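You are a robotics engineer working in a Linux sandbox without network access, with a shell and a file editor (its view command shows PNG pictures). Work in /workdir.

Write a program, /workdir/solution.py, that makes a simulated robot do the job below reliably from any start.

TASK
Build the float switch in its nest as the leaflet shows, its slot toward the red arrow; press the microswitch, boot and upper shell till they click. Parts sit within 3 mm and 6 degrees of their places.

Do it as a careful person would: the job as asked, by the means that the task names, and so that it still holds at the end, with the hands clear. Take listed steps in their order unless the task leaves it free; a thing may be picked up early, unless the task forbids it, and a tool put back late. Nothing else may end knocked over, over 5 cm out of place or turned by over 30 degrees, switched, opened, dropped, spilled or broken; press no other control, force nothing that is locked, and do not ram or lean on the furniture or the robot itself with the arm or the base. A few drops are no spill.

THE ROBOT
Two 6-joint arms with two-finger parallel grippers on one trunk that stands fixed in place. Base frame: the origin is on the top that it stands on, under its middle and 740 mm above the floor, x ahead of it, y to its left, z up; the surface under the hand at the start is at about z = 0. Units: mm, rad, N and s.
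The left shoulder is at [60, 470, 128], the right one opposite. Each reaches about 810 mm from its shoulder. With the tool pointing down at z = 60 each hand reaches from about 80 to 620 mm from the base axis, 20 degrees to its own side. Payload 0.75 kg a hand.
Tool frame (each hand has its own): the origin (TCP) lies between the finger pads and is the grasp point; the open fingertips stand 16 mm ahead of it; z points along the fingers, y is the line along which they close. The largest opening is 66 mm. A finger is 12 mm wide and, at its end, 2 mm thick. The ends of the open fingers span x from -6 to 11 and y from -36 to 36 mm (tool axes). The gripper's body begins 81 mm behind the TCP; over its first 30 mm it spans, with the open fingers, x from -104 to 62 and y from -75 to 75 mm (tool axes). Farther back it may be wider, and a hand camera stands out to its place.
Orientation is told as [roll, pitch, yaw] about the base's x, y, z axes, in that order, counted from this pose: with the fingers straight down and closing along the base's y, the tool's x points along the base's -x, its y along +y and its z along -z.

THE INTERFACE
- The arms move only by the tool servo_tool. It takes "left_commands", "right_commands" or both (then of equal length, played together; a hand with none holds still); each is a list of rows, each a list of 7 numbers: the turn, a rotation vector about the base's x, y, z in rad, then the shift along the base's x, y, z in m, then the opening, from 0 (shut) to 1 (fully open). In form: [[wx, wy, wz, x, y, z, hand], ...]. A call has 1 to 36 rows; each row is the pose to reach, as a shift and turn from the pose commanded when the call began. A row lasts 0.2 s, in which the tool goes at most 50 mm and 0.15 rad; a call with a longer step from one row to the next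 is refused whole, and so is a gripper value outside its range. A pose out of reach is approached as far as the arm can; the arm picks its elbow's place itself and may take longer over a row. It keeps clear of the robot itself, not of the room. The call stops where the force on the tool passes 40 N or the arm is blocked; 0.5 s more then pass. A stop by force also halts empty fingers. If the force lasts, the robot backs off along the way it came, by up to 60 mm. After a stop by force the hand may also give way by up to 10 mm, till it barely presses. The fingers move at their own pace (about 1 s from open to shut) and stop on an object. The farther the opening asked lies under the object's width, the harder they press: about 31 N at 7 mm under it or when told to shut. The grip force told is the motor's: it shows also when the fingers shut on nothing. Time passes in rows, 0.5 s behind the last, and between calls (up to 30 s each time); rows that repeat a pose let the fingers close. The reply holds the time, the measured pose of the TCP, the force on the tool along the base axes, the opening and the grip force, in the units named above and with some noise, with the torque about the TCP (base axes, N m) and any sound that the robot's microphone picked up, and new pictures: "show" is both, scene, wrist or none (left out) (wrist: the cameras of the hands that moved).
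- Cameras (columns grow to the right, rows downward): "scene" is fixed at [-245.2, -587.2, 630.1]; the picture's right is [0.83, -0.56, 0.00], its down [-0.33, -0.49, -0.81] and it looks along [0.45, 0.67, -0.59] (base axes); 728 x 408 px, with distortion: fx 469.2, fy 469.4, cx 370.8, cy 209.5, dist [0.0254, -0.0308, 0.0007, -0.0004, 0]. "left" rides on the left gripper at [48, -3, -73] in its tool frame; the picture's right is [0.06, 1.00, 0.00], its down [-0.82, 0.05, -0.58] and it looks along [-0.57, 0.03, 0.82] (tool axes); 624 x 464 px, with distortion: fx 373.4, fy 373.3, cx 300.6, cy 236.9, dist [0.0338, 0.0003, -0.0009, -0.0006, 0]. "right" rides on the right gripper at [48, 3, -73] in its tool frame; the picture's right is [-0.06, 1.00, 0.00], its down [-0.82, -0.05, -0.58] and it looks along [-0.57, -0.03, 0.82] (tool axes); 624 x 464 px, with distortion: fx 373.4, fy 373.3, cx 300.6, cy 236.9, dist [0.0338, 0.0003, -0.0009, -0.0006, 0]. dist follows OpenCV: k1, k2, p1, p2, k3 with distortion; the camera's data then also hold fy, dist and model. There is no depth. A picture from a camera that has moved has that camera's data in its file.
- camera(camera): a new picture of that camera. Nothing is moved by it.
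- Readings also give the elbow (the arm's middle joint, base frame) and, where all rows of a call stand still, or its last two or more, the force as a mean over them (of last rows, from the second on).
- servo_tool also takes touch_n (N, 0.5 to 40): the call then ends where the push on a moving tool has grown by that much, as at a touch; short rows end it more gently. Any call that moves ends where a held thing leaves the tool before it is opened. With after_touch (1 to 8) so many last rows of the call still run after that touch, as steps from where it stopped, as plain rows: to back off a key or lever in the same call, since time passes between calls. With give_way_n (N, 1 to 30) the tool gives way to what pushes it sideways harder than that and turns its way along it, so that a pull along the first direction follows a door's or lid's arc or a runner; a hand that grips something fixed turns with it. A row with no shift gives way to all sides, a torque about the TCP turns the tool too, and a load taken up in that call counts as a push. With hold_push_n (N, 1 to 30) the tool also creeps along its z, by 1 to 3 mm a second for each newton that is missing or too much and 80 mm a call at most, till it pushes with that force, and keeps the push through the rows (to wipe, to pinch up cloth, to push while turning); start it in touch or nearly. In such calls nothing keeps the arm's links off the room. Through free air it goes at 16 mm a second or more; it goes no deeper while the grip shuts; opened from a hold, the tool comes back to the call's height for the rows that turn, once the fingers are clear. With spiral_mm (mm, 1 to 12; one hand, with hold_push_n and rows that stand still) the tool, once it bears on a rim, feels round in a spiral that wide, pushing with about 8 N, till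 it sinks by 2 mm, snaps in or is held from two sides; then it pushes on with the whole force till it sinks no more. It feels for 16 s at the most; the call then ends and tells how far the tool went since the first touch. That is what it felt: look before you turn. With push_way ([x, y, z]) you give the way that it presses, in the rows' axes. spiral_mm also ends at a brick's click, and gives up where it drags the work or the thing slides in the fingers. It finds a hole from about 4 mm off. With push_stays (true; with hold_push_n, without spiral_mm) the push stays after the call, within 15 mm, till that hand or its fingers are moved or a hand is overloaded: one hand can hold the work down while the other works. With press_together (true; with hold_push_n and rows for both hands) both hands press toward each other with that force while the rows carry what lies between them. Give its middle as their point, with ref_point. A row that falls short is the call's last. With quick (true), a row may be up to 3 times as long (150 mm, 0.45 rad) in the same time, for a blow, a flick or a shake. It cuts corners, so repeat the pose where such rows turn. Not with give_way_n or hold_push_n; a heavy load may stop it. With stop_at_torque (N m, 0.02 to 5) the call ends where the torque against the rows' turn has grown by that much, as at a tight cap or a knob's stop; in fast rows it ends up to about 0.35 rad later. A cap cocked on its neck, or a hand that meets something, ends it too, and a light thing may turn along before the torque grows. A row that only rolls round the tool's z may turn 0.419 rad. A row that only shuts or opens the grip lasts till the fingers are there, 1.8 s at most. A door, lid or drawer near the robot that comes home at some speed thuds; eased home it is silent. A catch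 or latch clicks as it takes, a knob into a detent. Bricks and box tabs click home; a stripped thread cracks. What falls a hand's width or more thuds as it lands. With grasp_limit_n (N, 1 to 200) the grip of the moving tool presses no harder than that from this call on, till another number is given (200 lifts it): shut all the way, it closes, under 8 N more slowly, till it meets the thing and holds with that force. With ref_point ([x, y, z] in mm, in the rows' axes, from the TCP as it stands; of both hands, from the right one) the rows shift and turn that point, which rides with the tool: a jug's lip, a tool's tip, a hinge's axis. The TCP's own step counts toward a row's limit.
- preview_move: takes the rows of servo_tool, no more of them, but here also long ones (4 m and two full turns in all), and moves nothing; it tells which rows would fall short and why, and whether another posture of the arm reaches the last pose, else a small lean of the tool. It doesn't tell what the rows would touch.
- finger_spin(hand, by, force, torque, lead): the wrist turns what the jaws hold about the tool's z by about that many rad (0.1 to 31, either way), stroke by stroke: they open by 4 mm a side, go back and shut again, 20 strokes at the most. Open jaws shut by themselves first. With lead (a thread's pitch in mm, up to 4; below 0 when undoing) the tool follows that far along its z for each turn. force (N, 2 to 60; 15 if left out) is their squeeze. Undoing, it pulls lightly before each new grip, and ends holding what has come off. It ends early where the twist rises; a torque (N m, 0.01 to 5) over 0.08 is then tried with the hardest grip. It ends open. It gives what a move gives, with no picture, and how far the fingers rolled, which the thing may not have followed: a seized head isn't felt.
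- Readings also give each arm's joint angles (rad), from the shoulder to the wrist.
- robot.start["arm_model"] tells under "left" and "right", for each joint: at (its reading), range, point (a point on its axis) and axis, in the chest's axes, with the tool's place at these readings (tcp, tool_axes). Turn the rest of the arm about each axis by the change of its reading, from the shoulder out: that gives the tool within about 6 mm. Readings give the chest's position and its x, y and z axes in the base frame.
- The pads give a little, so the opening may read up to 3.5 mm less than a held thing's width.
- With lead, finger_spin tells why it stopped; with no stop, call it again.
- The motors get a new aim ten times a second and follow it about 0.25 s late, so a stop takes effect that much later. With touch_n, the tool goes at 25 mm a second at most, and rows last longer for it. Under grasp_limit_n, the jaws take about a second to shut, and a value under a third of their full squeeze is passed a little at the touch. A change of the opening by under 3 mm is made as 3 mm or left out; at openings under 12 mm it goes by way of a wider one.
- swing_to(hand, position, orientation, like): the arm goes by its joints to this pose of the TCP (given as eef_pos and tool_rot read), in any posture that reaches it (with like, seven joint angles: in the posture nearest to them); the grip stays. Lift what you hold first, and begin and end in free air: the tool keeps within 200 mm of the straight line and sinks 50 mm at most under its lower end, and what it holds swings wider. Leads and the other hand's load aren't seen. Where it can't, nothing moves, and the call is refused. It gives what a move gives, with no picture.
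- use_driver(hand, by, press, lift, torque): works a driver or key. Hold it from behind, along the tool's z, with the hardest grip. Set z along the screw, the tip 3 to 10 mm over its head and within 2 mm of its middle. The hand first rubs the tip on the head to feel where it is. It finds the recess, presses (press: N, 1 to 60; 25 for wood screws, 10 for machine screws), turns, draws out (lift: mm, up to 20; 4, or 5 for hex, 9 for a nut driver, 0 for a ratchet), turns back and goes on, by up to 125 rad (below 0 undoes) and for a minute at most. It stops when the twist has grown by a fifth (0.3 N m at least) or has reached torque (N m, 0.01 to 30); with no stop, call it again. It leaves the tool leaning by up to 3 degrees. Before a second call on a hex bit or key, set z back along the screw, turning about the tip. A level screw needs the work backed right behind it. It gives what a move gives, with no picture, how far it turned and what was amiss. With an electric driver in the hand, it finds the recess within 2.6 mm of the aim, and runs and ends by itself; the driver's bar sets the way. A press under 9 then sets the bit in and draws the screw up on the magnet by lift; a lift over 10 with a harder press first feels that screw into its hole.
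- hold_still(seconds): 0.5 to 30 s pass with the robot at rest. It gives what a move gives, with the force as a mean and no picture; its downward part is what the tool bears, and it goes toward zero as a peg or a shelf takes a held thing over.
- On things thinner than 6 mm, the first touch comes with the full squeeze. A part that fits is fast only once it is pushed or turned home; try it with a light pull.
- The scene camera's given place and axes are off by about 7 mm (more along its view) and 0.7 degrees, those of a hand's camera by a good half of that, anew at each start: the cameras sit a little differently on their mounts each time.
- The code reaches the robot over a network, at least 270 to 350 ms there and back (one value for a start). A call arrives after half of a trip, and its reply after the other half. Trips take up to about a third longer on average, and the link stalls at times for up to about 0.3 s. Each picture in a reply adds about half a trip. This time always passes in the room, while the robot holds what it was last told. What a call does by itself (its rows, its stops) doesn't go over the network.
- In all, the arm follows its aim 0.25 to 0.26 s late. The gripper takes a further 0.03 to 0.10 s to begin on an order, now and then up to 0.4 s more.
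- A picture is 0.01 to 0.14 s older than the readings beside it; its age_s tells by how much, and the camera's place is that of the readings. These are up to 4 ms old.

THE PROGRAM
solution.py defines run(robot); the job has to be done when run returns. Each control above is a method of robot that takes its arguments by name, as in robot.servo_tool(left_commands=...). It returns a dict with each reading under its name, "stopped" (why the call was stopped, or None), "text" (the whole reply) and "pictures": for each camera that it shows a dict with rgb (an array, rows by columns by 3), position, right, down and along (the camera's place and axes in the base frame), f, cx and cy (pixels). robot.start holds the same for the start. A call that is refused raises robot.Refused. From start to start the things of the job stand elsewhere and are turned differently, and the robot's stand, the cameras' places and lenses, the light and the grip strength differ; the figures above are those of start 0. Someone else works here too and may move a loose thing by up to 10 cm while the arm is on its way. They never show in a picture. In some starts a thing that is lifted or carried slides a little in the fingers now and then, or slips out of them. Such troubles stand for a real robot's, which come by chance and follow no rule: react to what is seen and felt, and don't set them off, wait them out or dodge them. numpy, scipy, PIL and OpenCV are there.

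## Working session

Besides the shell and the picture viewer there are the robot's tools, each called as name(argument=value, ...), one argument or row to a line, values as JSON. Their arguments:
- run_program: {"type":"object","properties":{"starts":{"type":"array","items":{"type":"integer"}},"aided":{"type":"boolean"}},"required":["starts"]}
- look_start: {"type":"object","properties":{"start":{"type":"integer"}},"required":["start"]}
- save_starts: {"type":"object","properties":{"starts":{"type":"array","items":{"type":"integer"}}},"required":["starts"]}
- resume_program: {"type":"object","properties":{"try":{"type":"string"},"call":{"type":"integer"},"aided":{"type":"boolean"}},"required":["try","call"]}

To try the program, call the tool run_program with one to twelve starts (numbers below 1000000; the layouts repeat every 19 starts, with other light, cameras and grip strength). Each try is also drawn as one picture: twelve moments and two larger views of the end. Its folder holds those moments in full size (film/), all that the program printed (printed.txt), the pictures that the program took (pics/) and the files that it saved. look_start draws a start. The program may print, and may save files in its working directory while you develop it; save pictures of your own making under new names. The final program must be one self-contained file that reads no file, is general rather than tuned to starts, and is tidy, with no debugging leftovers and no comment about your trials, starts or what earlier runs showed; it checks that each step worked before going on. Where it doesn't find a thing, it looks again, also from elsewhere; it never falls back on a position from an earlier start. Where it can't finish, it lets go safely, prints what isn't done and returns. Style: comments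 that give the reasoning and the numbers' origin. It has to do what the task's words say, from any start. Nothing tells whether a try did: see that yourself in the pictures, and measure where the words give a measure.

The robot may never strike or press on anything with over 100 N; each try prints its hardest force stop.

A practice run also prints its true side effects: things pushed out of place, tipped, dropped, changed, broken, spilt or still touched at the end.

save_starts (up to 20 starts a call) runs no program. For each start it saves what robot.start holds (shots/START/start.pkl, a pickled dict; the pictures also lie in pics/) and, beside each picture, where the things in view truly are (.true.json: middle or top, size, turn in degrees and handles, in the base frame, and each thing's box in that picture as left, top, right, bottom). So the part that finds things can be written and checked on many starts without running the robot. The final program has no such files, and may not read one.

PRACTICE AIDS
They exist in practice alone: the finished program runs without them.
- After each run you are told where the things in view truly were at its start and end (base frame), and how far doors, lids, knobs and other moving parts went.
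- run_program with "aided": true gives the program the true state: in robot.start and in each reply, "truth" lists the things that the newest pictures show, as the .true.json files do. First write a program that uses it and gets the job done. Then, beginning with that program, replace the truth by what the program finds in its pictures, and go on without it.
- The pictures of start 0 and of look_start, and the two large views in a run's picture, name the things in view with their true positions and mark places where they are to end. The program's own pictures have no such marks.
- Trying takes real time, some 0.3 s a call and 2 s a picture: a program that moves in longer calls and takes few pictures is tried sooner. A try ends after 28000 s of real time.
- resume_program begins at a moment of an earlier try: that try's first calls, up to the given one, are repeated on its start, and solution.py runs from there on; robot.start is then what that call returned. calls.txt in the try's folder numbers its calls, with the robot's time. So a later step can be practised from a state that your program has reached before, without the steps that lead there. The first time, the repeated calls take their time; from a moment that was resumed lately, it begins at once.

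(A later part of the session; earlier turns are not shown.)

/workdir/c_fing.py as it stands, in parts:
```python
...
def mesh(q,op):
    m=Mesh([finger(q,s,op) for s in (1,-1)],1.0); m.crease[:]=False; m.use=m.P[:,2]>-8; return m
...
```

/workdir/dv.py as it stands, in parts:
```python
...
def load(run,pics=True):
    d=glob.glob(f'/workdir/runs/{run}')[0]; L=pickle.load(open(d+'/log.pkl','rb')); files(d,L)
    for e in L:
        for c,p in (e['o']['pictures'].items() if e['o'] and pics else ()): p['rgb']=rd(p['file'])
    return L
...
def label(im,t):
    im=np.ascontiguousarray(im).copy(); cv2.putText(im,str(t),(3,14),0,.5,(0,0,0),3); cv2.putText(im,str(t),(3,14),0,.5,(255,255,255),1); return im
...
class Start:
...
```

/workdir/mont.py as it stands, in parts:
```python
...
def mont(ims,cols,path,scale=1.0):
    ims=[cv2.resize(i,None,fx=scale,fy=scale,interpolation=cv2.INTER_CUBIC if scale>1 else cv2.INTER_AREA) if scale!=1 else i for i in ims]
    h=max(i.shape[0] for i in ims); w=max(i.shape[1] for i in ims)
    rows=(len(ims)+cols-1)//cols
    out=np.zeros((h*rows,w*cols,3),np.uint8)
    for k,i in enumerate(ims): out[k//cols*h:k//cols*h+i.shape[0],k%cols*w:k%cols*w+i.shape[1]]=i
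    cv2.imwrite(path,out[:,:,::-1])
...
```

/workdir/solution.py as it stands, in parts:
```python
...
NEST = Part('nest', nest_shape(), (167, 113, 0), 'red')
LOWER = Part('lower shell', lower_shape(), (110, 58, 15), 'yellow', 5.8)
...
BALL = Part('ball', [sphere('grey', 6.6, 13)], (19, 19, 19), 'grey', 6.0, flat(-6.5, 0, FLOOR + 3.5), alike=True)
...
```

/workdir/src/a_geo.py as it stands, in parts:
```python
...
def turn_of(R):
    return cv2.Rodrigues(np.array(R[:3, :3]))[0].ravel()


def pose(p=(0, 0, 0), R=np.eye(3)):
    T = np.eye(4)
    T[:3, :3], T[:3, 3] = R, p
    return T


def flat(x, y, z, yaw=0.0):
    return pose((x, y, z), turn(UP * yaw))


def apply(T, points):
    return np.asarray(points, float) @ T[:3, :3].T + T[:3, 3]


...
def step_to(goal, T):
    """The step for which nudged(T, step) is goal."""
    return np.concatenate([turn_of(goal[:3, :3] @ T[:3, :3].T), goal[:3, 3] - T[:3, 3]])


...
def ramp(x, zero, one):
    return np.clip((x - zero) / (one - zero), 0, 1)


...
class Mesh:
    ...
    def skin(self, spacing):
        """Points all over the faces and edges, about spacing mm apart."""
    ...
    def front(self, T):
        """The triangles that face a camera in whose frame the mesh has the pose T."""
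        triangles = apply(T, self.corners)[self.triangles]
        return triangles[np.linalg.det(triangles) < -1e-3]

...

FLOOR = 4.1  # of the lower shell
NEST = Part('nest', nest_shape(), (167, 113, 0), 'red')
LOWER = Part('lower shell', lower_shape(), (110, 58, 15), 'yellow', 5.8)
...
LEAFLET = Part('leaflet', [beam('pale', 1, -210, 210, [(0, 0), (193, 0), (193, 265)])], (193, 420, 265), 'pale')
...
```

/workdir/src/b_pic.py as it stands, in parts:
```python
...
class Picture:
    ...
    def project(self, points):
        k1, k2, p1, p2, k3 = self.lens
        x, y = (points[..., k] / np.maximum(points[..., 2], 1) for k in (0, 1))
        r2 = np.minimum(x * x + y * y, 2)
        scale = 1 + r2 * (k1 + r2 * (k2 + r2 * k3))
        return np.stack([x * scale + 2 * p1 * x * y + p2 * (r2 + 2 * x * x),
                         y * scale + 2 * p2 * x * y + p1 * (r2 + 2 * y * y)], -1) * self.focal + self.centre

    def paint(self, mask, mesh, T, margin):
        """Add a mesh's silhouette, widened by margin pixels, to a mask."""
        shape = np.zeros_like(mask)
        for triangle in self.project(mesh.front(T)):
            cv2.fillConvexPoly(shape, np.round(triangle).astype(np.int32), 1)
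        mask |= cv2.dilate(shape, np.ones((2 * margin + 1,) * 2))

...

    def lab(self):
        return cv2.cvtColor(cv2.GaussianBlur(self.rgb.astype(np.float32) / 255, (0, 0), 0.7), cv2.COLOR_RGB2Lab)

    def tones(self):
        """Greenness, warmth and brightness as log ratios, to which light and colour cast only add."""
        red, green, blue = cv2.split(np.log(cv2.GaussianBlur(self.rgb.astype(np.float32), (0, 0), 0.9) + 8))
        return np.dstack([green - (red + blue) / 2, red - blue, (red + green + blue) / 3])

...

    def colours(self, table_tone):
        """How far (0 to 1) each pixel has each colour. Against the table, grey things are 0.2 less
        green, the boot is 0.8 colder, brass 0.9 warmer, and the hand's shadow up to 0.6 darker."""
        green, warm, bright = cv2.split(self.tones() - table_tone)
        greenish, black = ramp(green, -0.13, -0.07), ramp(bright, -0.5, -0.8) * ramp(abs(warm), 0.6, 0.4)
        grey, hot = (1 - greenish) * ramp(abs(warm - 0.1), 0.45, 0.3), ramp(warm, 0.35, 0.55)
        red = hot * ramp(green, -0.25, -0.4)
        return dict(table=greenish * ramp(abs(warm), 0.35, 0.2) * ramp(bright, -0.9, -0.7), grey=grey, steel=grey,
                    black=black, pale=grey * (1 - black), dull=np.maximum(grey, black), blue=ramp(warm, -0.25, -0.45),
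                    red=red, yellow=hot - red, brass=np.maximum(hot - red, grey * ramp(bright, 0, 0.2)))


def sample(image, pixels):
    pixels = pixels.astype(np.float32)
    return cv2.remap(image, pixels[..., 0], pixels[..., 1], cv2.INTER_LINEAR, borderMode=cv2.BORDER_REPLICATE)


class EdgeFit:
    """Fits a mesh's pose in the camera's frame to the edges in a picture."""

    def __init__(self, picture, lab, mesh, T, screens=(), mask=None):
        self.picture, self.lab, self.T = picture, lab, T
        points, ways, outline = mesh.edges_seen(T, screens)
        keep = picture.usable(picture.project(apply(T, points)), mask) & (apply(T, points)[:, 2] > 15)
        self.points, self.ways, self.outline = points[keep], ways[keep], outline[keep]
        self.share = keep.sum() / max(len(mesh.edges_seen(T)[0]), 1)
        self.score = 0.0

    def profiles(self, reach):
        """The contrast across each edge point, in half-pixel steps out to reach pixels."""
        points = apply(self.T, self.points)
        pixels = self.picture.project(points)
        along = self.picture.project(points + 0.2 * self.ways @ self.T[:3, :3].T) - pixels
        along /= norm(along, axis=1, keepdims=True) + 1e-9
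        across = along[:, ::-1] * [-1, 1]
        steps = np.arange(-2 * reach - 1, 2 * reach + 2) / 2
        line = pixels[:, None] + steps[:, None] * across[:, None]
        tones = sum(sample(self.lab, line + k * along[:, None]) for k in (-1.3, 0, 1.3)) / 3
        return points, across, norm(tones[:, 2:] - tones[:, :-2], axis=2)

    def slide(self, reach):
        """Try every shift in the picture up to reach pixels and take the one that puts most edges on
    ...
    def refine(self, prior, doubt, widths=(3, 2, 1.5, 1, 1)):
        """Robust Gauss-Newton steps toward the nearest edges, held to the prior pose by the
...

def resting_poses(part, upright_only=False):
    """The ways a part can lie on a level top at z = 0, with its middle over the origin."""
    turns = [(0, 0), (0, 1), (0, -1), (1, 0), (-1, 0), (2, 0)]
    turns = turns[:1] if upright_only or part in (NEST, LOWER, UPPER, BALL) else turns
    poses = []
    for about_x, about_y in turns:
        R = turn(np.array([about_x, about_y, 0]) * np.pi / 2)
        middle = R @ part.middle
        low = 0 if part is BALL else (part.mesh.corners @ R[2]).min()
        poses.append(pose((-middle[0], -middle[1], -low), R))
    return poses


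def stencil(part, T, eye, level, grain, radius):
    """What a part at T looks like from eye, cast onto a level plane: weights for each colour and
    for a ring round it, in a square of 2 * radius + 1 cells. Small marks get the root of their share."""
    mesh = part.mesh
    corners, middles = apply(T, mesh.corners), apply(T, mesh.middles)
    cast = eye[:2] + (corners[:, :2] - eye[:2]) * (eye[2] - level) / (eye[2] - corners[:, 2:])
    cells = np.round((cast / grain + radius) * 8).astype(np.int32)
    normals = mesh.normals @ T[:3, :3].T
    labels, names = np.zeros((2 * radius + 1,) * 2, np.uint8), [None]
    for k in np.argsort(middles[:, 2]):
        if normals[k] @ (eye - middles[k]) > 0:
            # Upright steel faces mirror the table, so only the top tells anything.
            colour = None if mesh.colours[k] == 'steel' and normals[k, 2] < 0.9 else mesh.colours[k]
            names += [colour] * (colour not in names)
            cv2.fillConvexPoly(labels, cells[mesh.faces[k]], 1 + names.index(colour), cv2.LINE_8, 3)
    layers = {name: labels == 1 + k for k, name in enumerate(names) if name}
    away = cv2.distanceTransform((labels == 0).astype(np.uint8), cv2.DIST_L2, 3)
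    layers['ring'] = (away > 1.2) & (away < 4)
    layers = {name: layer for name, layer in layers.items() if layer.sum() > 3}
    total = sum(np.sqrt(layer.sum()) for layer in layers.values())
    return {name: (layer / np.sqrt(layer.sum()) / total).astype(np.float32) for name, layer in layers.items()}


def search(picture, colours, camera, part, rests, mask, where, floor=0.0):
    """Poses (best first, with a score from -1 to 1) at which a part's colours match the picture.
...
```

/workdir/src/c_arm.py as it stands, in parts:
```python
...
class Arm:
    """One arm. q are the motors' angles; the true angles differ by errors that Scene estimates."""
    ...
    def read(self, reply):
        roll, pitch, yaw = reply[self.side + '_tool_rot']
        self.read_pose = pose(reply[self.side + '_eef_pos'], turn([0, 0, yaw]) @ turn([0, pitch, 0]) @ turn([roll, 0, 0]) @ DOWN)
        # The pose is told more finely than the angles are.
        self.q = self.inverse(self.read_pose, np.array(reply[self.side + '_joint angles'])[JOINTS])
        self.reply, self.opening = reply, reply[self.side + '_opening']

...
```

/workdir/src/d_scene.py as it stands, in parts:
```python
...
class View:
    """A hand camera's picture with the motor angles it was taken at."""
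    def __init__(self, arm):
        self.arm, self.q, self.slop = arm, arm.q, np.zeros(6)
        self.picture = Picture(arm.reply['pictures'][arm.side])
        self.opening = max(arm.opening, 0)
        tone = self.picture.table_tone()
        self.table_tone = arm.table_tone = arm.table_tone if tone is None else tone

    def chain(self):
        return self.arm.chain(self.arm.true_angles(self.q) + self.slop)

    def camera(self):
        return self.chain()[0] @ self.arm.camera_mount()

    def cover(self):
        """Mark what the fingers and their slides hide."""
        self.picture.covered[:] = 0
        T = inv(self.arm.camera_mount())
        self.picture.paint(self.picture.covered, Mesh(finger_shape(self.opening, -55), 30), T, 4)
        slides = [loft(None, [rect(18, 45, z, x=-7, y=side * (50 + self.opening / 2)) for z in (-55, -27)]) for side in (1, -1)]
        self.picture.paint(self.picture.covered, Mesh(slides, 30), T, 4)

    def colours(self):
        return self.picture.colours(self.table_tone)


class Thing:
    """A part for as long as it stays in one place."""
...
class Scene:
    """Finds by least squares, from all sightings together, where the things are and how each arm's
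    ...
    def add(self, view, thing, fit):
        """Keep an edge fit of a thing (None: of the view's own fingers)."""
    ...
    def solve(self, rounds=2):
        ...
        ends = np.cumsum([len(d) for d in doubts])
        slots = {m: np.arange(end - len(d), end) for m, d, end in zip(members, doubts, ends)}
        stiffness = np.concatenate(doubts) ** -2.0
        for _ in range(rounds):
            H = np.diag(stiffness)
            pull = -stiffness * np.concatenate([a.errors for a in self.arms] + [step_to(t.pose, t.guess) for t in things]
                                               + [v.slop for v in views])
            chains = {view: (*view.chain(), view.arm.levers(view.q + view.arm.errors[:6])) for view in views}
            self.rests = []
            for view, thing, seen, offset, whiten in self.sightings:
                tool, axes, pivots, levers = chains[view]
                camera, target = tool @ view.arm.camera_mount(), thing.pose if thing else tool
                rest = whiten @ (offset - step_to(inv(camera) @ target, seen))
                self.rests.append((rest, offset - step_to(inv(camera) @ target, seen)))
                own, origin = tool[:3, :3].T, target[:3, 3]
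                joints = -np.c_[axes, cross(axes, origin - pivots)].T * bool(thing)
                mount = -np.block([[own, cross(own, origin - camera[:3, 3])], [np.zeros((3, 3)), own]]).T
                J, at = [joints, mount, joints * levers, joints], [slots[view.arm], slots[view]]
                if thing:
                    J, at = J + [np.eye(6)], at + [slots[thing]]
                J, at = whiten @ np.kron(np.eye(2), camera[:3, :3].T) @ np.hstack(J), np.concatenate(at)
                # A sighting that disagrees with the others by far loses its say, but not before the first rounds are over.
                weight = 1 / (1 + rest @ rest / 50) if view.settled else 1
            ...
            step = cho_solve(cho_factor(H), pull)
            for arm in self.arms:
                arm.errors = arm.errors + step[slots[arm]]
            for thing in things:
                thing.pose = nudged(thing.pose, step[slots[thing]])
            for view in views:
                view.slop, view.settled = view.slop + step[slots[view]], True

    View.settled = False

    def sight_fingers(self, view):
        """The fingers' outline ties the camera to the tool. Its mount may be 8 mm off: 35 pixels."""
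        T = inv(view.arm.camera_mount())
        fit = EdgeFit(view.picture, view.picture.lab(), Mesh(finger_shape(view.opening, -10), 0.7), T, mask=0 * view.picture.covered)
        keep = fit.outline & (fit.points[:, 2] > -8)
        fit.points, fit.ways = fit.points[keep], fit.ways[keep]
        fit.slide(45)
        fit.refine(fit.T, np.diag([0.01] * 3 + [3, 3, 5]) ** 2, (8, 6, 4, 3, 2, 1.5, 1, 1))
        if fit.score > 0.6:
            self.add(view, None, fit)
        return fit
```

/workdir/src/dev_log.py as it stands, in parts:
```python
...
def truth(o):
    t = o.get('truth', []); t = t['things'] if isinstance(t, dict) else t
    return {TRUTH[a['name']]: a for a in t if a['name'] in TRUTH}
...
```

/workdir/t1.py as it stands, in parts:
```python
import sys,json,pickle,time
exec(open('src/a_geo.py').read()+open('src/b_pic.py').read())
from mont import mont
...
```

```bash
cd /workdir && python3 - <<'E'
p='src/b_pic.py'; s=open(p).read()
s=s.replace('''    def lab(self):
''','''    @lru_cache(2)
    def lab(self):
''')
s=s.replace('''    def colours(self, table_tone):
        """How far''','''    def colours(self, table_tone):
        """How far''')
s=s.replace('''        return dict(table=''','''        return dict(glint=np.maximum(grey, black), table=''')
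s=s.replace('''    def __init__(self, picture, lab, mesh, T, screens=(), mask=None):
        self.picture, self.lab, self.T = picture, lab, T
''','''    def __init__(self, picture, mesh, T, screens=(), mask=None):
        self.picture, self.T = picture, T
''')
s=s.replace("sample(self.lab, line","sample(self.picture.lab(), line")
s=s.replace('''    mesh = part.mesh
    corners, middles''','''    mesh = part.look
    corners, middles''')
s=s.replace('''def resting_poses(''','''    def settle(self, loose, doubt):
        """Slide and refine from a pose that may be loose mm off; the score stays 0 if too little shows."""
        if len(self.points) > 15 and self.share > 0.15:
            reach = int(loose * self.picture.focal[0] / self.T[2, 3])
            if reach > 1:
                self.slide(min(reach, 45))
            self.refine(self.T, doubt, (6, 4, 3, 2, 2, 1.5, 1, 1)[0 if loose > 6 else 1 if loose > 2.5 else 2:])
        return self


def resting_poses(''').replace("        return self\n\n\n    def settle","        return self\n\n    def settle")
s=s.replace("low = 0 if part is BALL else (part.mesh.corners @ R[2]).min()","low = (part.mesh.corners @ R[2]).min() * (about_x or about_y) ** 2 / max(about_x, 1) ** 2")
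s=s.replace("low = (part.mesh.corners @ R[2]).min() * (about_x or about_y) ** 2 / max(about_x, 1) ** 2","low = (part.mesh.corners @ R[2]).min() if about_x or about_y else 0")
open(p,'w').write(s)

p='src/d_scene.py'; s=open(p).read()
s=s.replace('''        self.arm, self.q, self.slop = arm, arm.q, np.zeros(6)
''','''        self.arm, self.q, self.slop, self.settled = arm, arm.q, np.zeros(6), False
''')
s=s.replace('''    View.settled = False

''','')
s=s.replace("            self.rests = []\n","").replace("                self.rests.append((rest, offset - step_to(inv(camera) @ target, seen)))\n","")
s=s.replace("EdgeFit(view.picture, view.picture.lab(), Mesh","EdgeFit(view.picture, Mesh")
s=s.replace('''if tone is None else tone
''','''if tone is None else tone
        self.screens = []  # what the hand holds
        self.cover()
''')
s=s.replace('''    def colours(self):
''','''    @lru_cache(2)
    def colours(self):
''')
open(p,'w').write(s)
E
cat > src/e_bench.py <<'E'


class Bench:
    """What stands on the table, as far as the hand cameras have shown it."""

    # Of a part's edges, 65 % and more find contrast where it truly lies, 60 % at the most elsewhere.
    SURE = 0.62

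    def __init__(self, arms):
        self.arms, self.scene, self.things = arms, Scene(arms), {}

    def neighbours(self, part, T, gap):
        """The other things whose outline, seen from above, comes within gap mm of the part at T."""
        def close(other, at):
            return (abs(apply(inv(at) @ T, part.skin[::7])[:, :2]) < other.size[:2] / 2 + gap).all(1).any()
        return [other for other, thing in self.things.items() if other not in (part, LEAFLET) and close(other, thing.pose)]

    def note(self, part, T):
        """A part now lies at T: level on the table, unless it lies over something."""
        raised_up = part is not NEST and any(other in (NEST, LOWER) for other in self.neighbours(part, T, -3))
        tilt, height = (0.15, 6) if raised_up else (0.002, 0.1)
        turns = (0.002,) * 3 if part is BALL else (tilt, tilt, 1)
        self.things[part] = Thing(part, T, (*turns, 50, 50, height))
        return self.things[part]

    def fit(self, view, part, T, loose, tilt=0.02):
        """Fit a part's edges to a view, from the pose T that may be loose mm and tilt rad off."""
        to_camera = inv(view.camera())
        screens = [other.mesh.front(to_camera @ self.things[other].pose) for other in self.neighbours(part, T, 40)]
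        turns = [0.002] * 3 if part is BALL else [tilt, tilt, tilt + 0.03 * loose]
        axes = np.kron(np.eye(2), to_camera[:3, :3])
        doubt = axes @ np.diag(turns + [loose + 1] * 3) ** 2 @ axes.T
        return EdgeFit(view.picture, part.mesh, to_camera @ T, screens + view.screens).settle(loose, doubt)

    def sight(self, view, part, loose=2.0, sure=SURE):
        """Look for a known thing where it is expected; tells whether it is there."""
        thing = self.things[part]
        fit = self.fit(view, part, thing.pose, loose)
        if fit.score > sure:
            self.scene.add(view, thing, fit)
        return fit.score > sure

    def candidates(self, view, part, rests, floor=0.0, where=lambda x, y: True, tilt=0.03):
        """The best three places in a view for a part, each as (merit, pose, fit)."""
        camera, mask = view.camera(), view.picture.covered.copy()
        for other, thing in self.things.items():
            if other is not part and not (floor and other in (NEST, LOWER)):
                view.picture.paint(mask, other.mesh, inv(camera) @ thing.pose, 1)
        found = []
        for score, T in search(view.picture, view.colours(), camera, part, rests, mask, where, floor):
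            if len(found) < 3 and score > 0.25 and not any(norm(step_to(T, other) * ([40] * 3 + [1] * 3)) < 20 for _, other, _ in found):
                found.append((score, T, self.fit(view, part, T, 8 if part is NEST else 3, tilt)))
        return [(score * fit.score, T, fit) for score, T, fit in found]

    def find_leaflet(self, views):
        """Its foot is the straight line, across the way ahead, with table before it and paper behind."""
        x, y = np.mgrid[280:620:3.0, -520:520:3.0]
        votes, counts = np.zeros((2, *x.shape)), np.zeros(x.shape)
        for view in views:
            points = apply(inv(view.camera()), np.dstack([x, y, 0 * x]))
            pixels = view.picture.project(points)
            usable = view.picture.usable(pixels) & (points[..., 2] > 20)
            votes += [sample(view.colours()[name], pixels) * usable for name in ('table', 'pale')]
            counts += usable
        table, paper = (votes / np.maximum(counts, 1)).astype(np.float32)
        places = np.mgrid[320:560:3.0, -260:260:10.0, -0.5:0.5:0.025].reshape(3, -1).astype(np.float32)
        along, score = np.linspace(-205, 205, 30, dtype=np.float32), 0
        for behind, image, weight in ((-6, table, 1), (-20, table, 1), (6, table, -1), (20, table, -1), (6, paper, 1), (20, paper, 1)):
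            cos, sin = np.cos(places[2, :, None]), np.sin(places[2, :, None])
            rows = (places[0, :, None] + behind * cos - along * sin - x[0, 0]) / 3
            columns = (places[1, :, None] + behind * sin + along * cos - y[0, 0]) / 3
            score += weight * image[np.clip(rows, 0, len(x) - 1).astype(int), np.clip(columns, 0, x.shape[1] - 1).astype(int)].mean(1)
        at_x, at_y, yaw = map(float, places[:, score.argmax()])
        self.things[LEAFLET] = Thing(LEAFLET, flat(at_x, at_y, 0, yaw))
        return score.max()

    def before_leaflet(self, x, y):
        T = inv(self.things[LEAFLET].pose)
        return (T[0, 0] * x + T[0, 1] * y + T[0, 3] < 0) | (abs(T[1, 0] * x + T[1, 1] * y + T[1, 3]) > 225)
E
cat > off.py <<'E'
from dv import *
def offline(run):
    L=load(run); arms={s:Arm(Start(L),s) for s in ('left','right')}; B=Bench(list(arms.values())); views=[]; tr={}
    for e in L[1:]:
        if not e['o']: continue
        tr.update(truth(e['o']))
        for c in e['o']['pictures']:
            if c=='scene': continue
            a=arms[c]; a.read(e['o']); v=View(a); v.tag,v.i=e['tag'],e['i']
            if e['tag']=='fingers': B.scene.sight_fingers(v); B.scene.solve()
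            else: views.append(v)
    return L,B,views,tr
E
cat > t4.py <<'E'
from off import *
for run in ('008_start11','008_start13','008_start16','008_start4'):
    L,B,views,tr=offline(run); t0=time.time()
    sv=[v for v in views if v.tag=='survey']
    s=B.find_leaflet(sv); T=B.things[LEAFLET].pose; print(run,'leaflet',round(s,2),apply(T,[96.5,0,0]),np.degrees(turn_of(T)[2])-90,round(time.time()-t0,1))
    for v in [v for v in views if v.tag in('survey','nest')]:
        t0=time.time(); c=B.candidates(v,NEST,[np.eye(4)],8.0,B.before_leaflet,.06)
        print(v.i,v.arm.side[0],' | '.join('%.2f e%.2f s%.2f %s %d'%(m/max(f.score,.01),f.score,f.share,T[:2,3],np.degrees(turn_of(T)[2])) for m,T,f in c),round(time.time()-t0,1))
E
python3 t4.py
```

```text
008_start11 leaflet 3.4 [542.5 -83.9   0. ] -104.32394487827051 0.7
5 l  0.0
6 l  0.0
7 l  0.0
8 l  0.0
9 l  0.2
10 l 0.30 e0.74 s0.47 [ 247.8 -100.7] -90 | 0.28 e0.76 s0.40 [ 247.8 -108.4] 90 | 0.25 e0.26 s0.26 [ 247.8 -116.2] -110 0.2
11 l  0.0
12 l  0.1
22 r  0.1
23 r 0.71 e0.86 s0.90 [ 240.1 -108.4] -90 | 0.61 e0.81 s0.90 [ 240.1 -108.4] 90 | 0.57 e0.24 s0.65 [ 216.8 -116.2] -70 0.3
24 r 0.53 e0.83 s0.76 [ 240.1 -116.2] -90 | 0.47 e0.28 s0.64 [ 255.6 -120. ] -110 | 0.44 e0.78 s0.75 [ 240.1 -116.2] 90 0.2
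25 r 0.35 e0.78 s0.43 [ 224.6 -120. ] -80 | 0.32 e0.82 s0.42 [ 247.8 -120. ] -100 | 0.29 e0.29 s0.45 [ 224.6 -135.5] -20 0.2
26 r 0.84 e0.81 s1.00 [ 228.5 -120. ] -90 | 0.69 e0.77 s1.00 [ 228.5 -116.2] 90 | 0.56 e0.25 s1.00 [ 213. -120.] -110 0.4
27 r 0.81 e0.85 s1.00 [ 232.3 -116.2] -90 | 0.69 e0.80 s1.00 [ 228.5 -112.3] 90 | 0.54 e0.23 s1.00 [ 240.1 -120. ] -150 0.3
28 r 0.71 e0.87 s0.92 [ 232.3 -112.3] -90 | 0.58 e0.82 s0.90 [ 228.5 -112.3] 90 | 0.56 e0.20 s0.80 [ 236.2 -112.3] -160 0.3
29 r  0.1
30 r 0.70 e0.79 s0.86 [ 232.3 -120. ] -90 | 0.57 e0.72 s0.86 [ 232.3 -112.3] 90 | 0.55 e0.15 s0.70 [ 205.2 -123.9] -70 0.3
31 r 0.66 e0.89 s0.79 [ 240.1 -120. ] -90 | 0.62 e0.86 s0.77 [ 236.2 -112.3] 90 | 0.50 e0.15 s0.79 [ 247.8 -112.3] -160 0.3
32 r 0.65 e0.82 s0.73 [ 240.1 -108.4] -90 | 0.61 e0.78 s0.72 [ 240.1 -104.6] 90 | 0.52 e0.17 s0.95 [244.  -85.2] 169 0.2
33 r 0.56 e0.84 s0.70 [ 236.2 -112.3] -90 | 0.50 e0.81 s0.66 [ 236.2 -108.4] 90 | 0.47 e0.16 s0.83 [240.1 -89.1] 169 0.2
34 r 0.66 e0.78 s0.81 [ 232.3 -123.9] -90 | 0.51 e0.72 s0.81 [ 232.3 -123.9] 90 | 0.50 e0.19 s0.77 [ 236.2 -131.7] -160 0.3
35 r 0.59 e0.83 s0.62 [ 232.3 -112.3] -90 | 0.49 e0.77 s0.67 [ 236.2 -112.3] 90 | 0.45 e0.15 s0.82 [ 267.2 -131.7] -130 0.3
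36 r 0.53 e0.77 s0.81 [ 232.3 -120. ] -90 | 0.47 e0.14 s0.64 [ 220.7 -116.2] 50 | 0.46 e0.14 s0.64 [ 220.7 -116.2] -130 0.3
008_start13 leaflet 3.09 [507.1 -88.5   0. ] -77.10844995106599 0.7
5 l  0.0
6 l  0.1
7 l  0.0
8 l  0.0
9 l 0.52 e0.73 s0.62 [290.4 -58.1] -90 | 0.46 e0.71 s0.58 [290.4 -58.1] 90 | 0.42 e0.27 s0.61 [271.1 -54.2] -110 0.2
10 l 0.36 e0.73 s0.45 [294.3 -65.8] -90 | 0.30 e0.70 s0.43 [294.3 -62. ] 90 | 0.29 e0.28 s0.59 [271.1 -58.1] -110 0.2
11 l 0.61 e0.76 s0.80 [298.2 -65.8] -90 | 0.51 e0.27 s0.73 [317.5 -62. ] -70 | 0.49 e0.70 s0.82 [294.3 -62. ] 90 0.3
12 l  0.0
13 l 0.63 e0.78 s0.80 [290.4 -77.4] -90 | 0.49 e0.71 s0.81 [286.6 -81.3] 90 | 0.49 e0.16 s0.65 [271.1 -81.3] -70 0.2
14 l 0.61 e0.82 s0.73 [290.4 -77.4] -90 | 0.51 e0.78 s0.75 [286.6 -77.4] 90 | 0.48 e0.18 s0.64 [282.7 -77.4] -60 0.2
15 l 0.61 e0.74 s0.72 [290.4 -85.2] -90 | 0.52 e0.50 s0.81 [290.4 -89.1] 90 | 0.44 e0.15 s0.74 [286.6 -81.3] -60 0.2
16 l 0.56 e0.72 s0.66 [290.4 -85.2] -90 | 0.47 e0.67 s0.70 [290.4 -85.2] 90 | 0.40 e0.14 s0.70 [286.6 -85.2] -60 0.2
17 l 0.62 e0.45 s0.79 [286.6 -85.2] -90 | 0.51 e0.15 s0.56 [267.2 -89.1] -30 | 0.51 e0.61 s0.80 [286.6 -85.2] 90 0.2
18 l  0.0
19 l 0.59 e0.77 s0.76 [286.6 -81.3] -90 | 0.47 e0.11 s0.64 [274.9 -92.9] -50 | 0.46 e0.12 s0.66 [274.9 -92.9] 129 0.2
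36 r  0.0
37 r 0.66 e0.80 s0.91 [282.7 -77.4] -90 | 0.55 e0.75 s0.89 [286.6 -77.4] 90 | 0.54 e0.29 s0.74 [302.  -77.4] -110 0.2
38 r 0.29 e0.80 s0.40 [282.7 -81.3] -90 0.2
39 r 0.36 e0.79 s0.45 [278.8 -85.2] -90 | 0.31 e0.41 s0.45 [259.4 -89.1] -70 | 0.30 e0.46 s0.48 [298.2 -89.1] -110 0.2
40 r 0.83 e0.83 s1.00 [274.9 -89.1] -90 | 0.68 e0.78 s1.00 [274.9 -89.1] 90 | 0.50 e0.24 s1.00 [274.9 -89.1] -120 0.3
41 r 0.80 e0.83 s1.00 [274.9 -85.2] -90 | 0.66 e0.78 s1.00 [274.9 -81.3] 90 | 0.52 e0.24 s1.00 [274.9 -85.2] 60 0.3
42 r 0.81 e0.83 s1.00 [274.9 -81.3] -90 | 0.69 e0.79 s1.00 [274.9 -81.3] 90 | 0.51 e0.22 s0.99 [274.9 -77.4] 60 0.3
43 r  0.0
44 r 0.66 e0.85 s0.87 [274.9 -81.3] -90 | 0.55 e0.15 s0.65 [251.7 -85.2] -70 | 0.53 e0.78 s0.89 [278.8 -85.2] 90 0.2
45 r 0.71 e0.91 s0.82 [286.6 -77.4] -90 | 0.61 e0.64 s0.74 [282.7 -85.2] 90 | 0.52 e0.15 s0.86 [282.7 -62. ] -70 0.2
46 r 0.70 e0.60 s0.79 [286.6 -69.7] -90 | 0.66 e0.58 s0.79 [286.6 -65.8] 90 | 0.54 e0.23 s0.84 [271.1 -69.7] -110 0.2
47 r 0.58 e0.89 s0.70 [286.6 -77.4] -90 | 0.55 e0.87 s0.68 [282.7 -73.6] 90 | 0.42 e0.17 s0.69 [282.7 -73.6] 60 0.2
48 r 0.55 e0.32 s0.79 [274.9 -92.9] -100 | 0.47 e0.14 s0.60 [251.7 -89.1] -70 | 0.43 e0.29 s0.79 [274.9 -92.9] 80 0.2
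49 r 0.58 e0.85 s0.62 [278.8 -81.3] -90 | 0.48 e0.77 s0.69 [282.7 -85.2] 90 | 0.40 e0.12 s0.59 [267.2 -85.2] -60 0.2
50 r 0.57 e0.78 s0.78 [278.8 -85.2] -90 | 0.47 e0.12 s0.60 [255.6 -85.2] -70 | 0.45 e0.11 s0.59 [263.3 -89.1] -40 0.2
008_start16 leaflet 3.13 [443.5 157.6   0. ] -91.43239450917096 0.6
5 l  0.0
6 l 0.37 e0.37 s0.68 [302.   54.2] 180 | 0.37 e0.35 s0.72 [302.   54.2] 0 | 0.37 e0.23 s0.71 [325.3  38.7] -50 0.2
7 l  0.1
8 l  0.1
9 l 0.70 e0.74 s0.93 [278.8  27.1] -90 | 0.58 e0.71 s0.89 [274.9  23.2] 90 | 0.52 e0.23 s1.00 [282.7  38.7] 150 0.3
10 l 0.59 e0.75 s0.75 [274.9  23.2] -90 | 0.52 e0.72 s0.70 [274.9  23.2] 90 | 0.45 e0.25 s0.80 [286.6  23.2] -140 0.2
11 l 0.74 e0.75 s0.96 [278.8  23.2] -90 | 0.60 e0.71 s0.98 [274.9  23.2] 90 | 0.54 e0.25 s0.88 [302.   27.1] -70 0.3
12 l  0.0
13 l 0.66 e0.79 s0.80 [282.7  27.1] -90 | 0.51 e0.20 s0.93 [305.9  27.1] -70 | 0.51 e0.21 s0.70 [255.6  27.1] -110 0.2
14 l 0.63 e0.92 s0.73 [282.7  23.2] -90 | 0.53 e0.87 s0.78 [282.7  19.4] 90 | 0.52 e0.15 s0.91 [305.9  19.4] -110 0.2
15 l 0.59 e0.77 s0.63 [286.6  23.2] -90 | 0.48 e0.71 s0.69 [282.7  19.4] 90 | 0.47 e0.31 s0.92 [294.3  -3.9] 180 0.2
16 l 0.52 e0.76 s0.59 [282.7  27.1] -90 | 0.42 e0.21 s0.82 [298.2   3.9] -170 | 0.41 e0.70 s0.64 [282.7  27.1] 90 0.2
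17 l 0.55 e0.42 s0.78 [282.7  27.1] -90 | 0.43 e0.21 s0.90 [305.9  31. ] -70 | 0.43 e0.15 s0.71 [278.8  23.2] -40 0.2
18 l  0.0
19 l 0.56 e0.82 s0.74 [282.7  23.2] -90 | 0.46 e0.22 s0.61 [259.4  27.1] -110 | 0.45 e0.19 s0.84 [305.9  27.1] -70 0.2
36 r  0.1
37 r 0.30 e0.75 s0.37 [305.9  11.6] -90 | 0.28 e0.23 s0.34 [336.9 -38.7] 119 | 0.27 e0.23 s0.34 [336.9 -38.7] -60 0.1
38 r  0.1
39 r  0.1
40 r 0.62 e0.79 s0.96 [298.2   7.7] -90 | 0.53 e0.26 s1.00 [321.4   3.9] -110 | 0.50 e0.34 s1.00 [329.1 -15.5] 180 0.2
41 r 0.50 e0.55 s0.65 [286.6  11.6] -80 | 0.48 e0.79 s0.77 [309.8  11.6] -100 | 0.45 e0.21 s0.78 [282.7  15.5] 150 0.2
42 r 0.59 e0.80 s0.86 [298.2  19.4] -90 | 0.48 e0.24 s0.78 [317.5  15.5] -110 | 0.48 e0.77 s0.83 [305.9  15.5] 80 0.2
43 r 0.29 e0.81 s0.45 [298.2  23.2] -90 | 0.25 e0.19 s0.74 [333.   15.5] -120 0.1
44 r 0.57 e0.76 s0.82 [294.3  23.2] -90 | 0.47 e0.13 s0.65 [267.2  19.4] -70 | 0.44 e0.14 s0.76 [286.6  19.4] 140 0.2
45 r 0.50 e0.82 s0.77 [294.3  11.6] -90 | 0.47 e0.14 s0.83 [317.5  19.4] -70 | 0.47 e0.77 s0.73 [294.3  11.6] 90 0.2
46 r 0.52 e0.56 s0.77 [290.4  38.7] 90 | 0.45 e0.16 s0.88 [313.7  38.7] 150 | 0.44 e0.54 s0.81 [290.4  38.7] -90 0.2
47 r 0.45 e0.36 s0.67 [294.3  38.7] 80 | 0.41 e0.53 s0.72 [290.4  38.7] -90 | 0.36 e0.29 s0.85 [321.4  58.1] 180 0.2
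48 r 0.56 e0.78 s0.79 [286.6  23.2] -90 | 0.48 e0.74 s0.77 [286.6  23.2] 90 | 0.46 e0.22 s0.65 [271.1  19.4] 110 0.2
49 r 0.47 e0.80 s0.58 [290.4  27.1] -90 | 0.40 e0.16 s0.78 [309.8  19.4] -110 | 0.38 e0.13 s0.71 [309.8  19.4] 50 0.2
50 r 0.50 e0.77 s0.74 [290.4  23.2] -90 | 0.42 e0.12 s0.66 [278.8  19.4] 119 | 0.41 e0.12 s0.66 [278.8  19.4] -60 0.2
008_start4 leaflet 3.2 [476.5 140.    0. ] -90.0 0.6
5 l  0.0
6 l  0.0
7 l 0.37 e0.80 s0.42 [247.8  58.1] -90 | 0.34 e0.81 s0.40 [247.8  54.2] 90 | 0.32 e0.27 s0.46 [247.8  69.7] 110 0.2
8 l  0.1
9 l 0.83 e0.84 s1.00 [236.2  58.1] -90 | 0.68 e0.80 s1.00 [236.2  58.1] 90 | 0.55 e0.25 s1.00 [213.   65.8] -100 0.3
10 l 0.79 e0.85 s0.96 [236.2  54.2] -90 | 0.71 e0.82 s0.96 [236.2  62. ] 90 | 0.59 e0.23 s0.88 [232.3  46.5] 110 0.4
11 l 0.74 e0.88 s0.90 [236.2  54.2] -90 | 0.59 e0.83 s0.90 [236.2  54.2] 90 | 0.53 e0.16 s0.63 [209.1  50.3] -60 0.2
12 l  0.0
13 l 0.71 e0.77 s0.80 [236.2  58.1] -90 | 0.54 e0.70 s0.80 [236.2  58.1] 90 | 0.53 e0.13 s0.63 [205.2  54.2] -60 0.2
14 l 0.65 e0.90 s0.74 [240.1  62. ] -90 | 0.54 e0.82 s0.79 [240.1  58.1] 90 | 0.48 e0.14 s0.88 [259.4  58.1] -110 0.2
15 l 0.67 e0.74 s0.68 [240.1  58.1] -90 | 0.58 e0.66 s0.75 [240.1  54.2] 90 | 0.47 e0.31 s0.84 [216.8  31. ] 0 0.2
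16 l 0.56 e0.75 s0.61 [236.2  62. ] -90 | 0.47 e0.69 s0.68 [236.2  58.1] 90 | 0.42 e0.11 s0.68 [216.8  50.3] -140 0.2
18 l  0.0
19 l 0.55 e0.84 s0.73 [232.3  58.1] -90 | 0.46 e0.13 s0.61 [220.7  58.1] -50 | 0.45 e0.16 s0.66 [213.   58.1] -110 0.2
39 r  0.0
40 r  0.1
41 r  0.1
42 r  0.1
43 r 0.51 e0.83 s0.58 [259.4  54.2] -90 | 0.44 e0.79 s0.62 [259.4  54.2] 90 | 0.42 e0.32 s0.57 [240.1  50.3] -70 0.2
44 r 0.43 e0.84 s0.59 [259.4  58.1] -90 | 0.36 e0.76 s0.60 [263.3  54.2] 80 | 0.36 e0.68 s0.48 [274.9  54.2] -110 0.3
45 r 0.65 e0.86 s0.98 [267.2  54.2] -90 | 0.56 e0.47 s0.95 [271.1  54.2] 80 | 0.55 e0.26 s0.83 [282.7  58.1] -110 0.2
46 r  0.0
47 r 0.74 e0.79 s0.88 [247.8  69.7] -90 | 0.57 e0.73 s0.88 [247.8  69.7] 90 | 0.53 e0.14 s0.75 [232.3  69.7] -60 0.2
48 r  0.0
49 r 0.54 e0.38 s0.64 [247.8  73.6] 100 | 0.54 e0.70 s0.65 [244.   65.8] -90 | 0.45 e0.22 s0.67 [247.8  73.6] 70 0.2
50 r 0.51 e0.88 s0.64 [247.8  69.7] -90 | 0.48 e0.85 s0.62 [247.8  73.6] 90 | 0.39 e0.19 s0.68 [224.6  73.6] -110 0.2
52 r 0.61 e0.86 s0.61 [244.   73.6] -90 | 0.51 e0.78 s0.66 [244.   69.7] 90 | 0.41 e0.13 s0.60 [236.2  69.7] -60 0.2
53 r 0.59 e0.75 s0.71 [244.   73.6] -90 | 0.48 e0.10 s0.66 [232.3  65.8] -60 | 0.47 e0.10 s0.67 [232.3  65.8] 119 0.2
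```

```bash
cd /workdir && python3 - <<'E'
p='src/e_bench.py'; s=open(p).read()
s=s.replace('''        return EdgeFit(view.picture, part.mesh, to_camera @ T, screens + view.screens).settle(loose, doubt)
''','''        fit = EdgeFit(view.picture, part.mesh, to_camera @ T, screens + view.screens).settle(loose, doubt)
        if loose > 2 and fit.score > 0.3:
            # From the better pose other edges show, and those that had settled wrongly get another chance.
            again = EdgeFit(view.picture, part.mesh, fit.T, screens + view.screens).settle(loose, doubt)
            return max(fit, again, key=lambda f: f.score)
        return fit
''')
s=s.replace('''        return [(score * fit.score, T, fit) for score, T, fit in found]
''','''        return sorted(((score * fit.score, T, fit) for score, T, fit in found), key=lambda entry: -entry[0])
''')
s+='''
    def sight_nest(self, view):
        """Its plate and frame have parallel edges, on which a wrong fit gets up to 62 %: ask for more."""
        if not self.sight(view, NEST, 6, 0.7):
            for _, T, fit in self.candidates(view, NEST, [np.eye(4)], NEST_TOP, self.before_leaflet, 0.06):
                if fit.score > 0.7 and norm(step_to(T, self.things[NEST].pose) * ([100] * 3 + [1] * 3)) < 80:
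                    self.scene.add(view, self.things[NEST], fit)
                    break
            else:
                return False
        self.scene.solve(3)
        return True

    def find_nest(self, views):
        found = [(*entry, view) for view in views
                 for entry in self.candidates(view, NEST, [np.eye(4)], NEST_TOP, self.before_leaflet, 0.06)[:1]]
        # Only in a view of nearly all of it do the arrow and the ring tell one end from the other.
        found = sorted((entry for entry in found if entry[2].score > 0.7), key=lambda entry: -entry[0])
        if not found or found[0][0] < 0.4:
            return False
        self.note(NEST, found[0][1])
        for *_, view in found:
            self.sight_nest(view)
        return True
'''
open(p,'w').write(s)
p='src/a_geo.py'; s=open(p).read()
s=s.replace("FLOOR = 4.1  # of the lower shell\n","FLOOR = 4.1     # of the lower shell, over its underside\nNEST_TOP = 8.0  # of the nest's plate, over the table\n")
open(p,'w').write(s)
E
cat >> off.py <<'E'
def calibrated(run):
    L,B,views,tr=offline(run); sv=[v for v in views if v.tag=='survey']
    B.find_leaflet(sv); B.find_nest(sv); ok=[B.sight_nest(v) for v in views if v.tag=='nest']; B.find_leaflet(sv)
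    print(run,'nest views',sum(ok),len(ok),B.things[NEST].pose[:3,3],np.degrees(turn_of(B.things[NEST].pose)[2]),'leaflet',apply(B.things[LEAFLET].pose,[96.5,0,0]),'slop',1000*max(abs(v.slop).max() for v in views))
    return L,B,views,tr
def tpose(part,t):
    return flat(*t['centre'][:2],t['centre'][2]-9.5 if part is BALL else 0,np.radians(t['yaw']))
E
cat > t3.py <<'E'
from off import *
ims=[]
for run in ('008_start11','008_start13','008_start16','008_start4'):
    L,B,views,tr=calibrated(run); row=[]; T=tpose(BALL,tr[BALL])
    for v in views:
        c=apply(inv(v.camera())@T,BALL.middle); c0=v.picture.project(c)
        if not v.picture.usable(c0) or c[2]<0: continue
        r=373*9.5/c[2]*2
        im=cv2.warpAffine(v.picture.rgb,np.array([[90/r,0,90-c0[0]*90/r],[0,90/r,90-c0[1]*90/r]]),(180,180),flags=cv2.INTER_CUBIC)
        f=B.fit(v,BALL,T,3); d=step_to(v.camera()@f.T,T)
        row.append((r,label(im,f"{run[9:]}:{v.i} {f.score:.2f} {d[3]:.1f} {d[4]:.1f}")))
    row.sort(key=lambda x:x[0]); idx=np.linspace(0,len(row)-1,8).round().astype(int); ims+=[row[i][1] for i in idx]
mont(ims,8,'tmp/a.png')
E
time python3 t3.py
```

```text
008_start11 nest views 7 7 [ 238.1 -134.3    8. ] -90.86244315253853 leaflet [534.6 -99.2   0. ] slop 0.8332844678418625
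008_start13 nest views 14 14 [291.3 -81.7   8. ] -89.98516756966069 leaflet [519.4 -89.2   0. ] slop 0.6164659206125838
008_start16 nest views 14 14 [291.1  20.6   8. ] -90.41592908073062 leaflet [461.5 157.6   0. ] slop 0.7445930135561153
008_start4 nest views 12 12 [235.3  73.7   8. ] -89.7847609748888 leaflet [461.4 155.2   0. ] slop 0.8930662603313664
real	0m30.268s
user	0m47.197s
sys	0m1.419s
```

View /workdir/tmp/a.png

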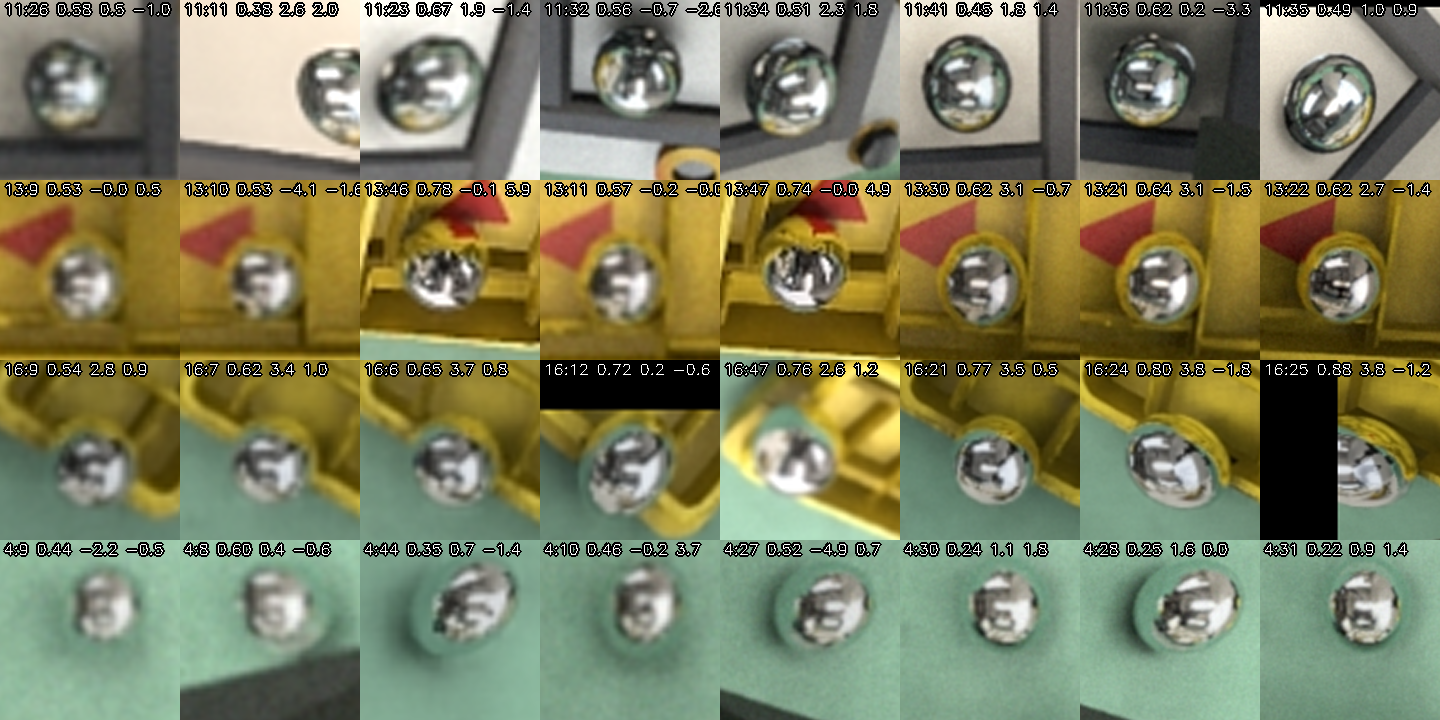

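```bash
cd /workdir && cat > t5.py <<'E'
from off import *
ims=[]
def glint(v,sig,lo,hi):
    b=v.picture.tones()[...,2]; gx,gy=cv2.Sobel(b,-1,1,0)/8,cv2.Sobel(b,-1,0,1)/8
    xx,xy,yy=(cv2.GaussianBlur(g,(0,0),sig) for g in (gx*gx,gx*gy,gy*gy))
    e=np.sqrt(np.maximum((xx+yy)/2-np.hypot((xx-yy)/2,xy),0))
    return e, ramp(e,lo,hi)*v.colours()['dull']
for run in ('008_start11','008_start13','008_start16','008_start4'):
    L,B,views,tr=calibrated(run); row=[]; T=tpose(BALL,tr[BALL])
    for v in views:
        c=apply(inv(v.camera())@T,BALL.middle); c0=v.picture.project(c)
        if not v.picture.usable(c0) or c[2]<0: continue
        r=373*9.5/c[2]*3; e,g=glint(v,3,.012,.028)
        im=cv2.warpAffine(np.dstack([g*255,np.minimum(e*2500,255),np.minimum(e*2500,255)]).astype(np.uint8),np.array([[90/r,0,90-c0[0]*90/r],[0,90/r,90-c0[1]*90/r]]),(180,180),flags=cv2.INTER_CUBIC)
        row.append((r,label(im,f"{run[9:]}:{v.i}")))
    row.sort(key=lambda x:x[0]); idx=np.linspace(0,len(row)-1,8).round().astype(int); ims+=[row[i][1] for i in idx]
mont(ims,8,'tmp/a.png')
E
time python3 t5.py
```

```text
008_start11 nest views 7 7 [ 238.1 -134.3    8. ] -90.86244315253853 leaflet [534.6 -99.2   0. ] slop 0.8332844678418625
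008_start13 nest views 14 14 [291.3 -81.7   8. ] -89.98516756966069 leaflet [519.4 -89.2   0. ] slop 0.6164659206125838
008_start16 nest views 14 14 [291.1  20.6   8. ] -90.41592908073062 leaflet [461.5 157.6   0. ] slop 0.7445930135561153
008_start4 nest views 12 12 [235.3  73.7   8. ] -89.7847609748888 leaflet [461.4 155.2   0. ] slop 0.8930662603313664
real	0m24.352s
user	0m37.747s
sys	0m1.322s
```

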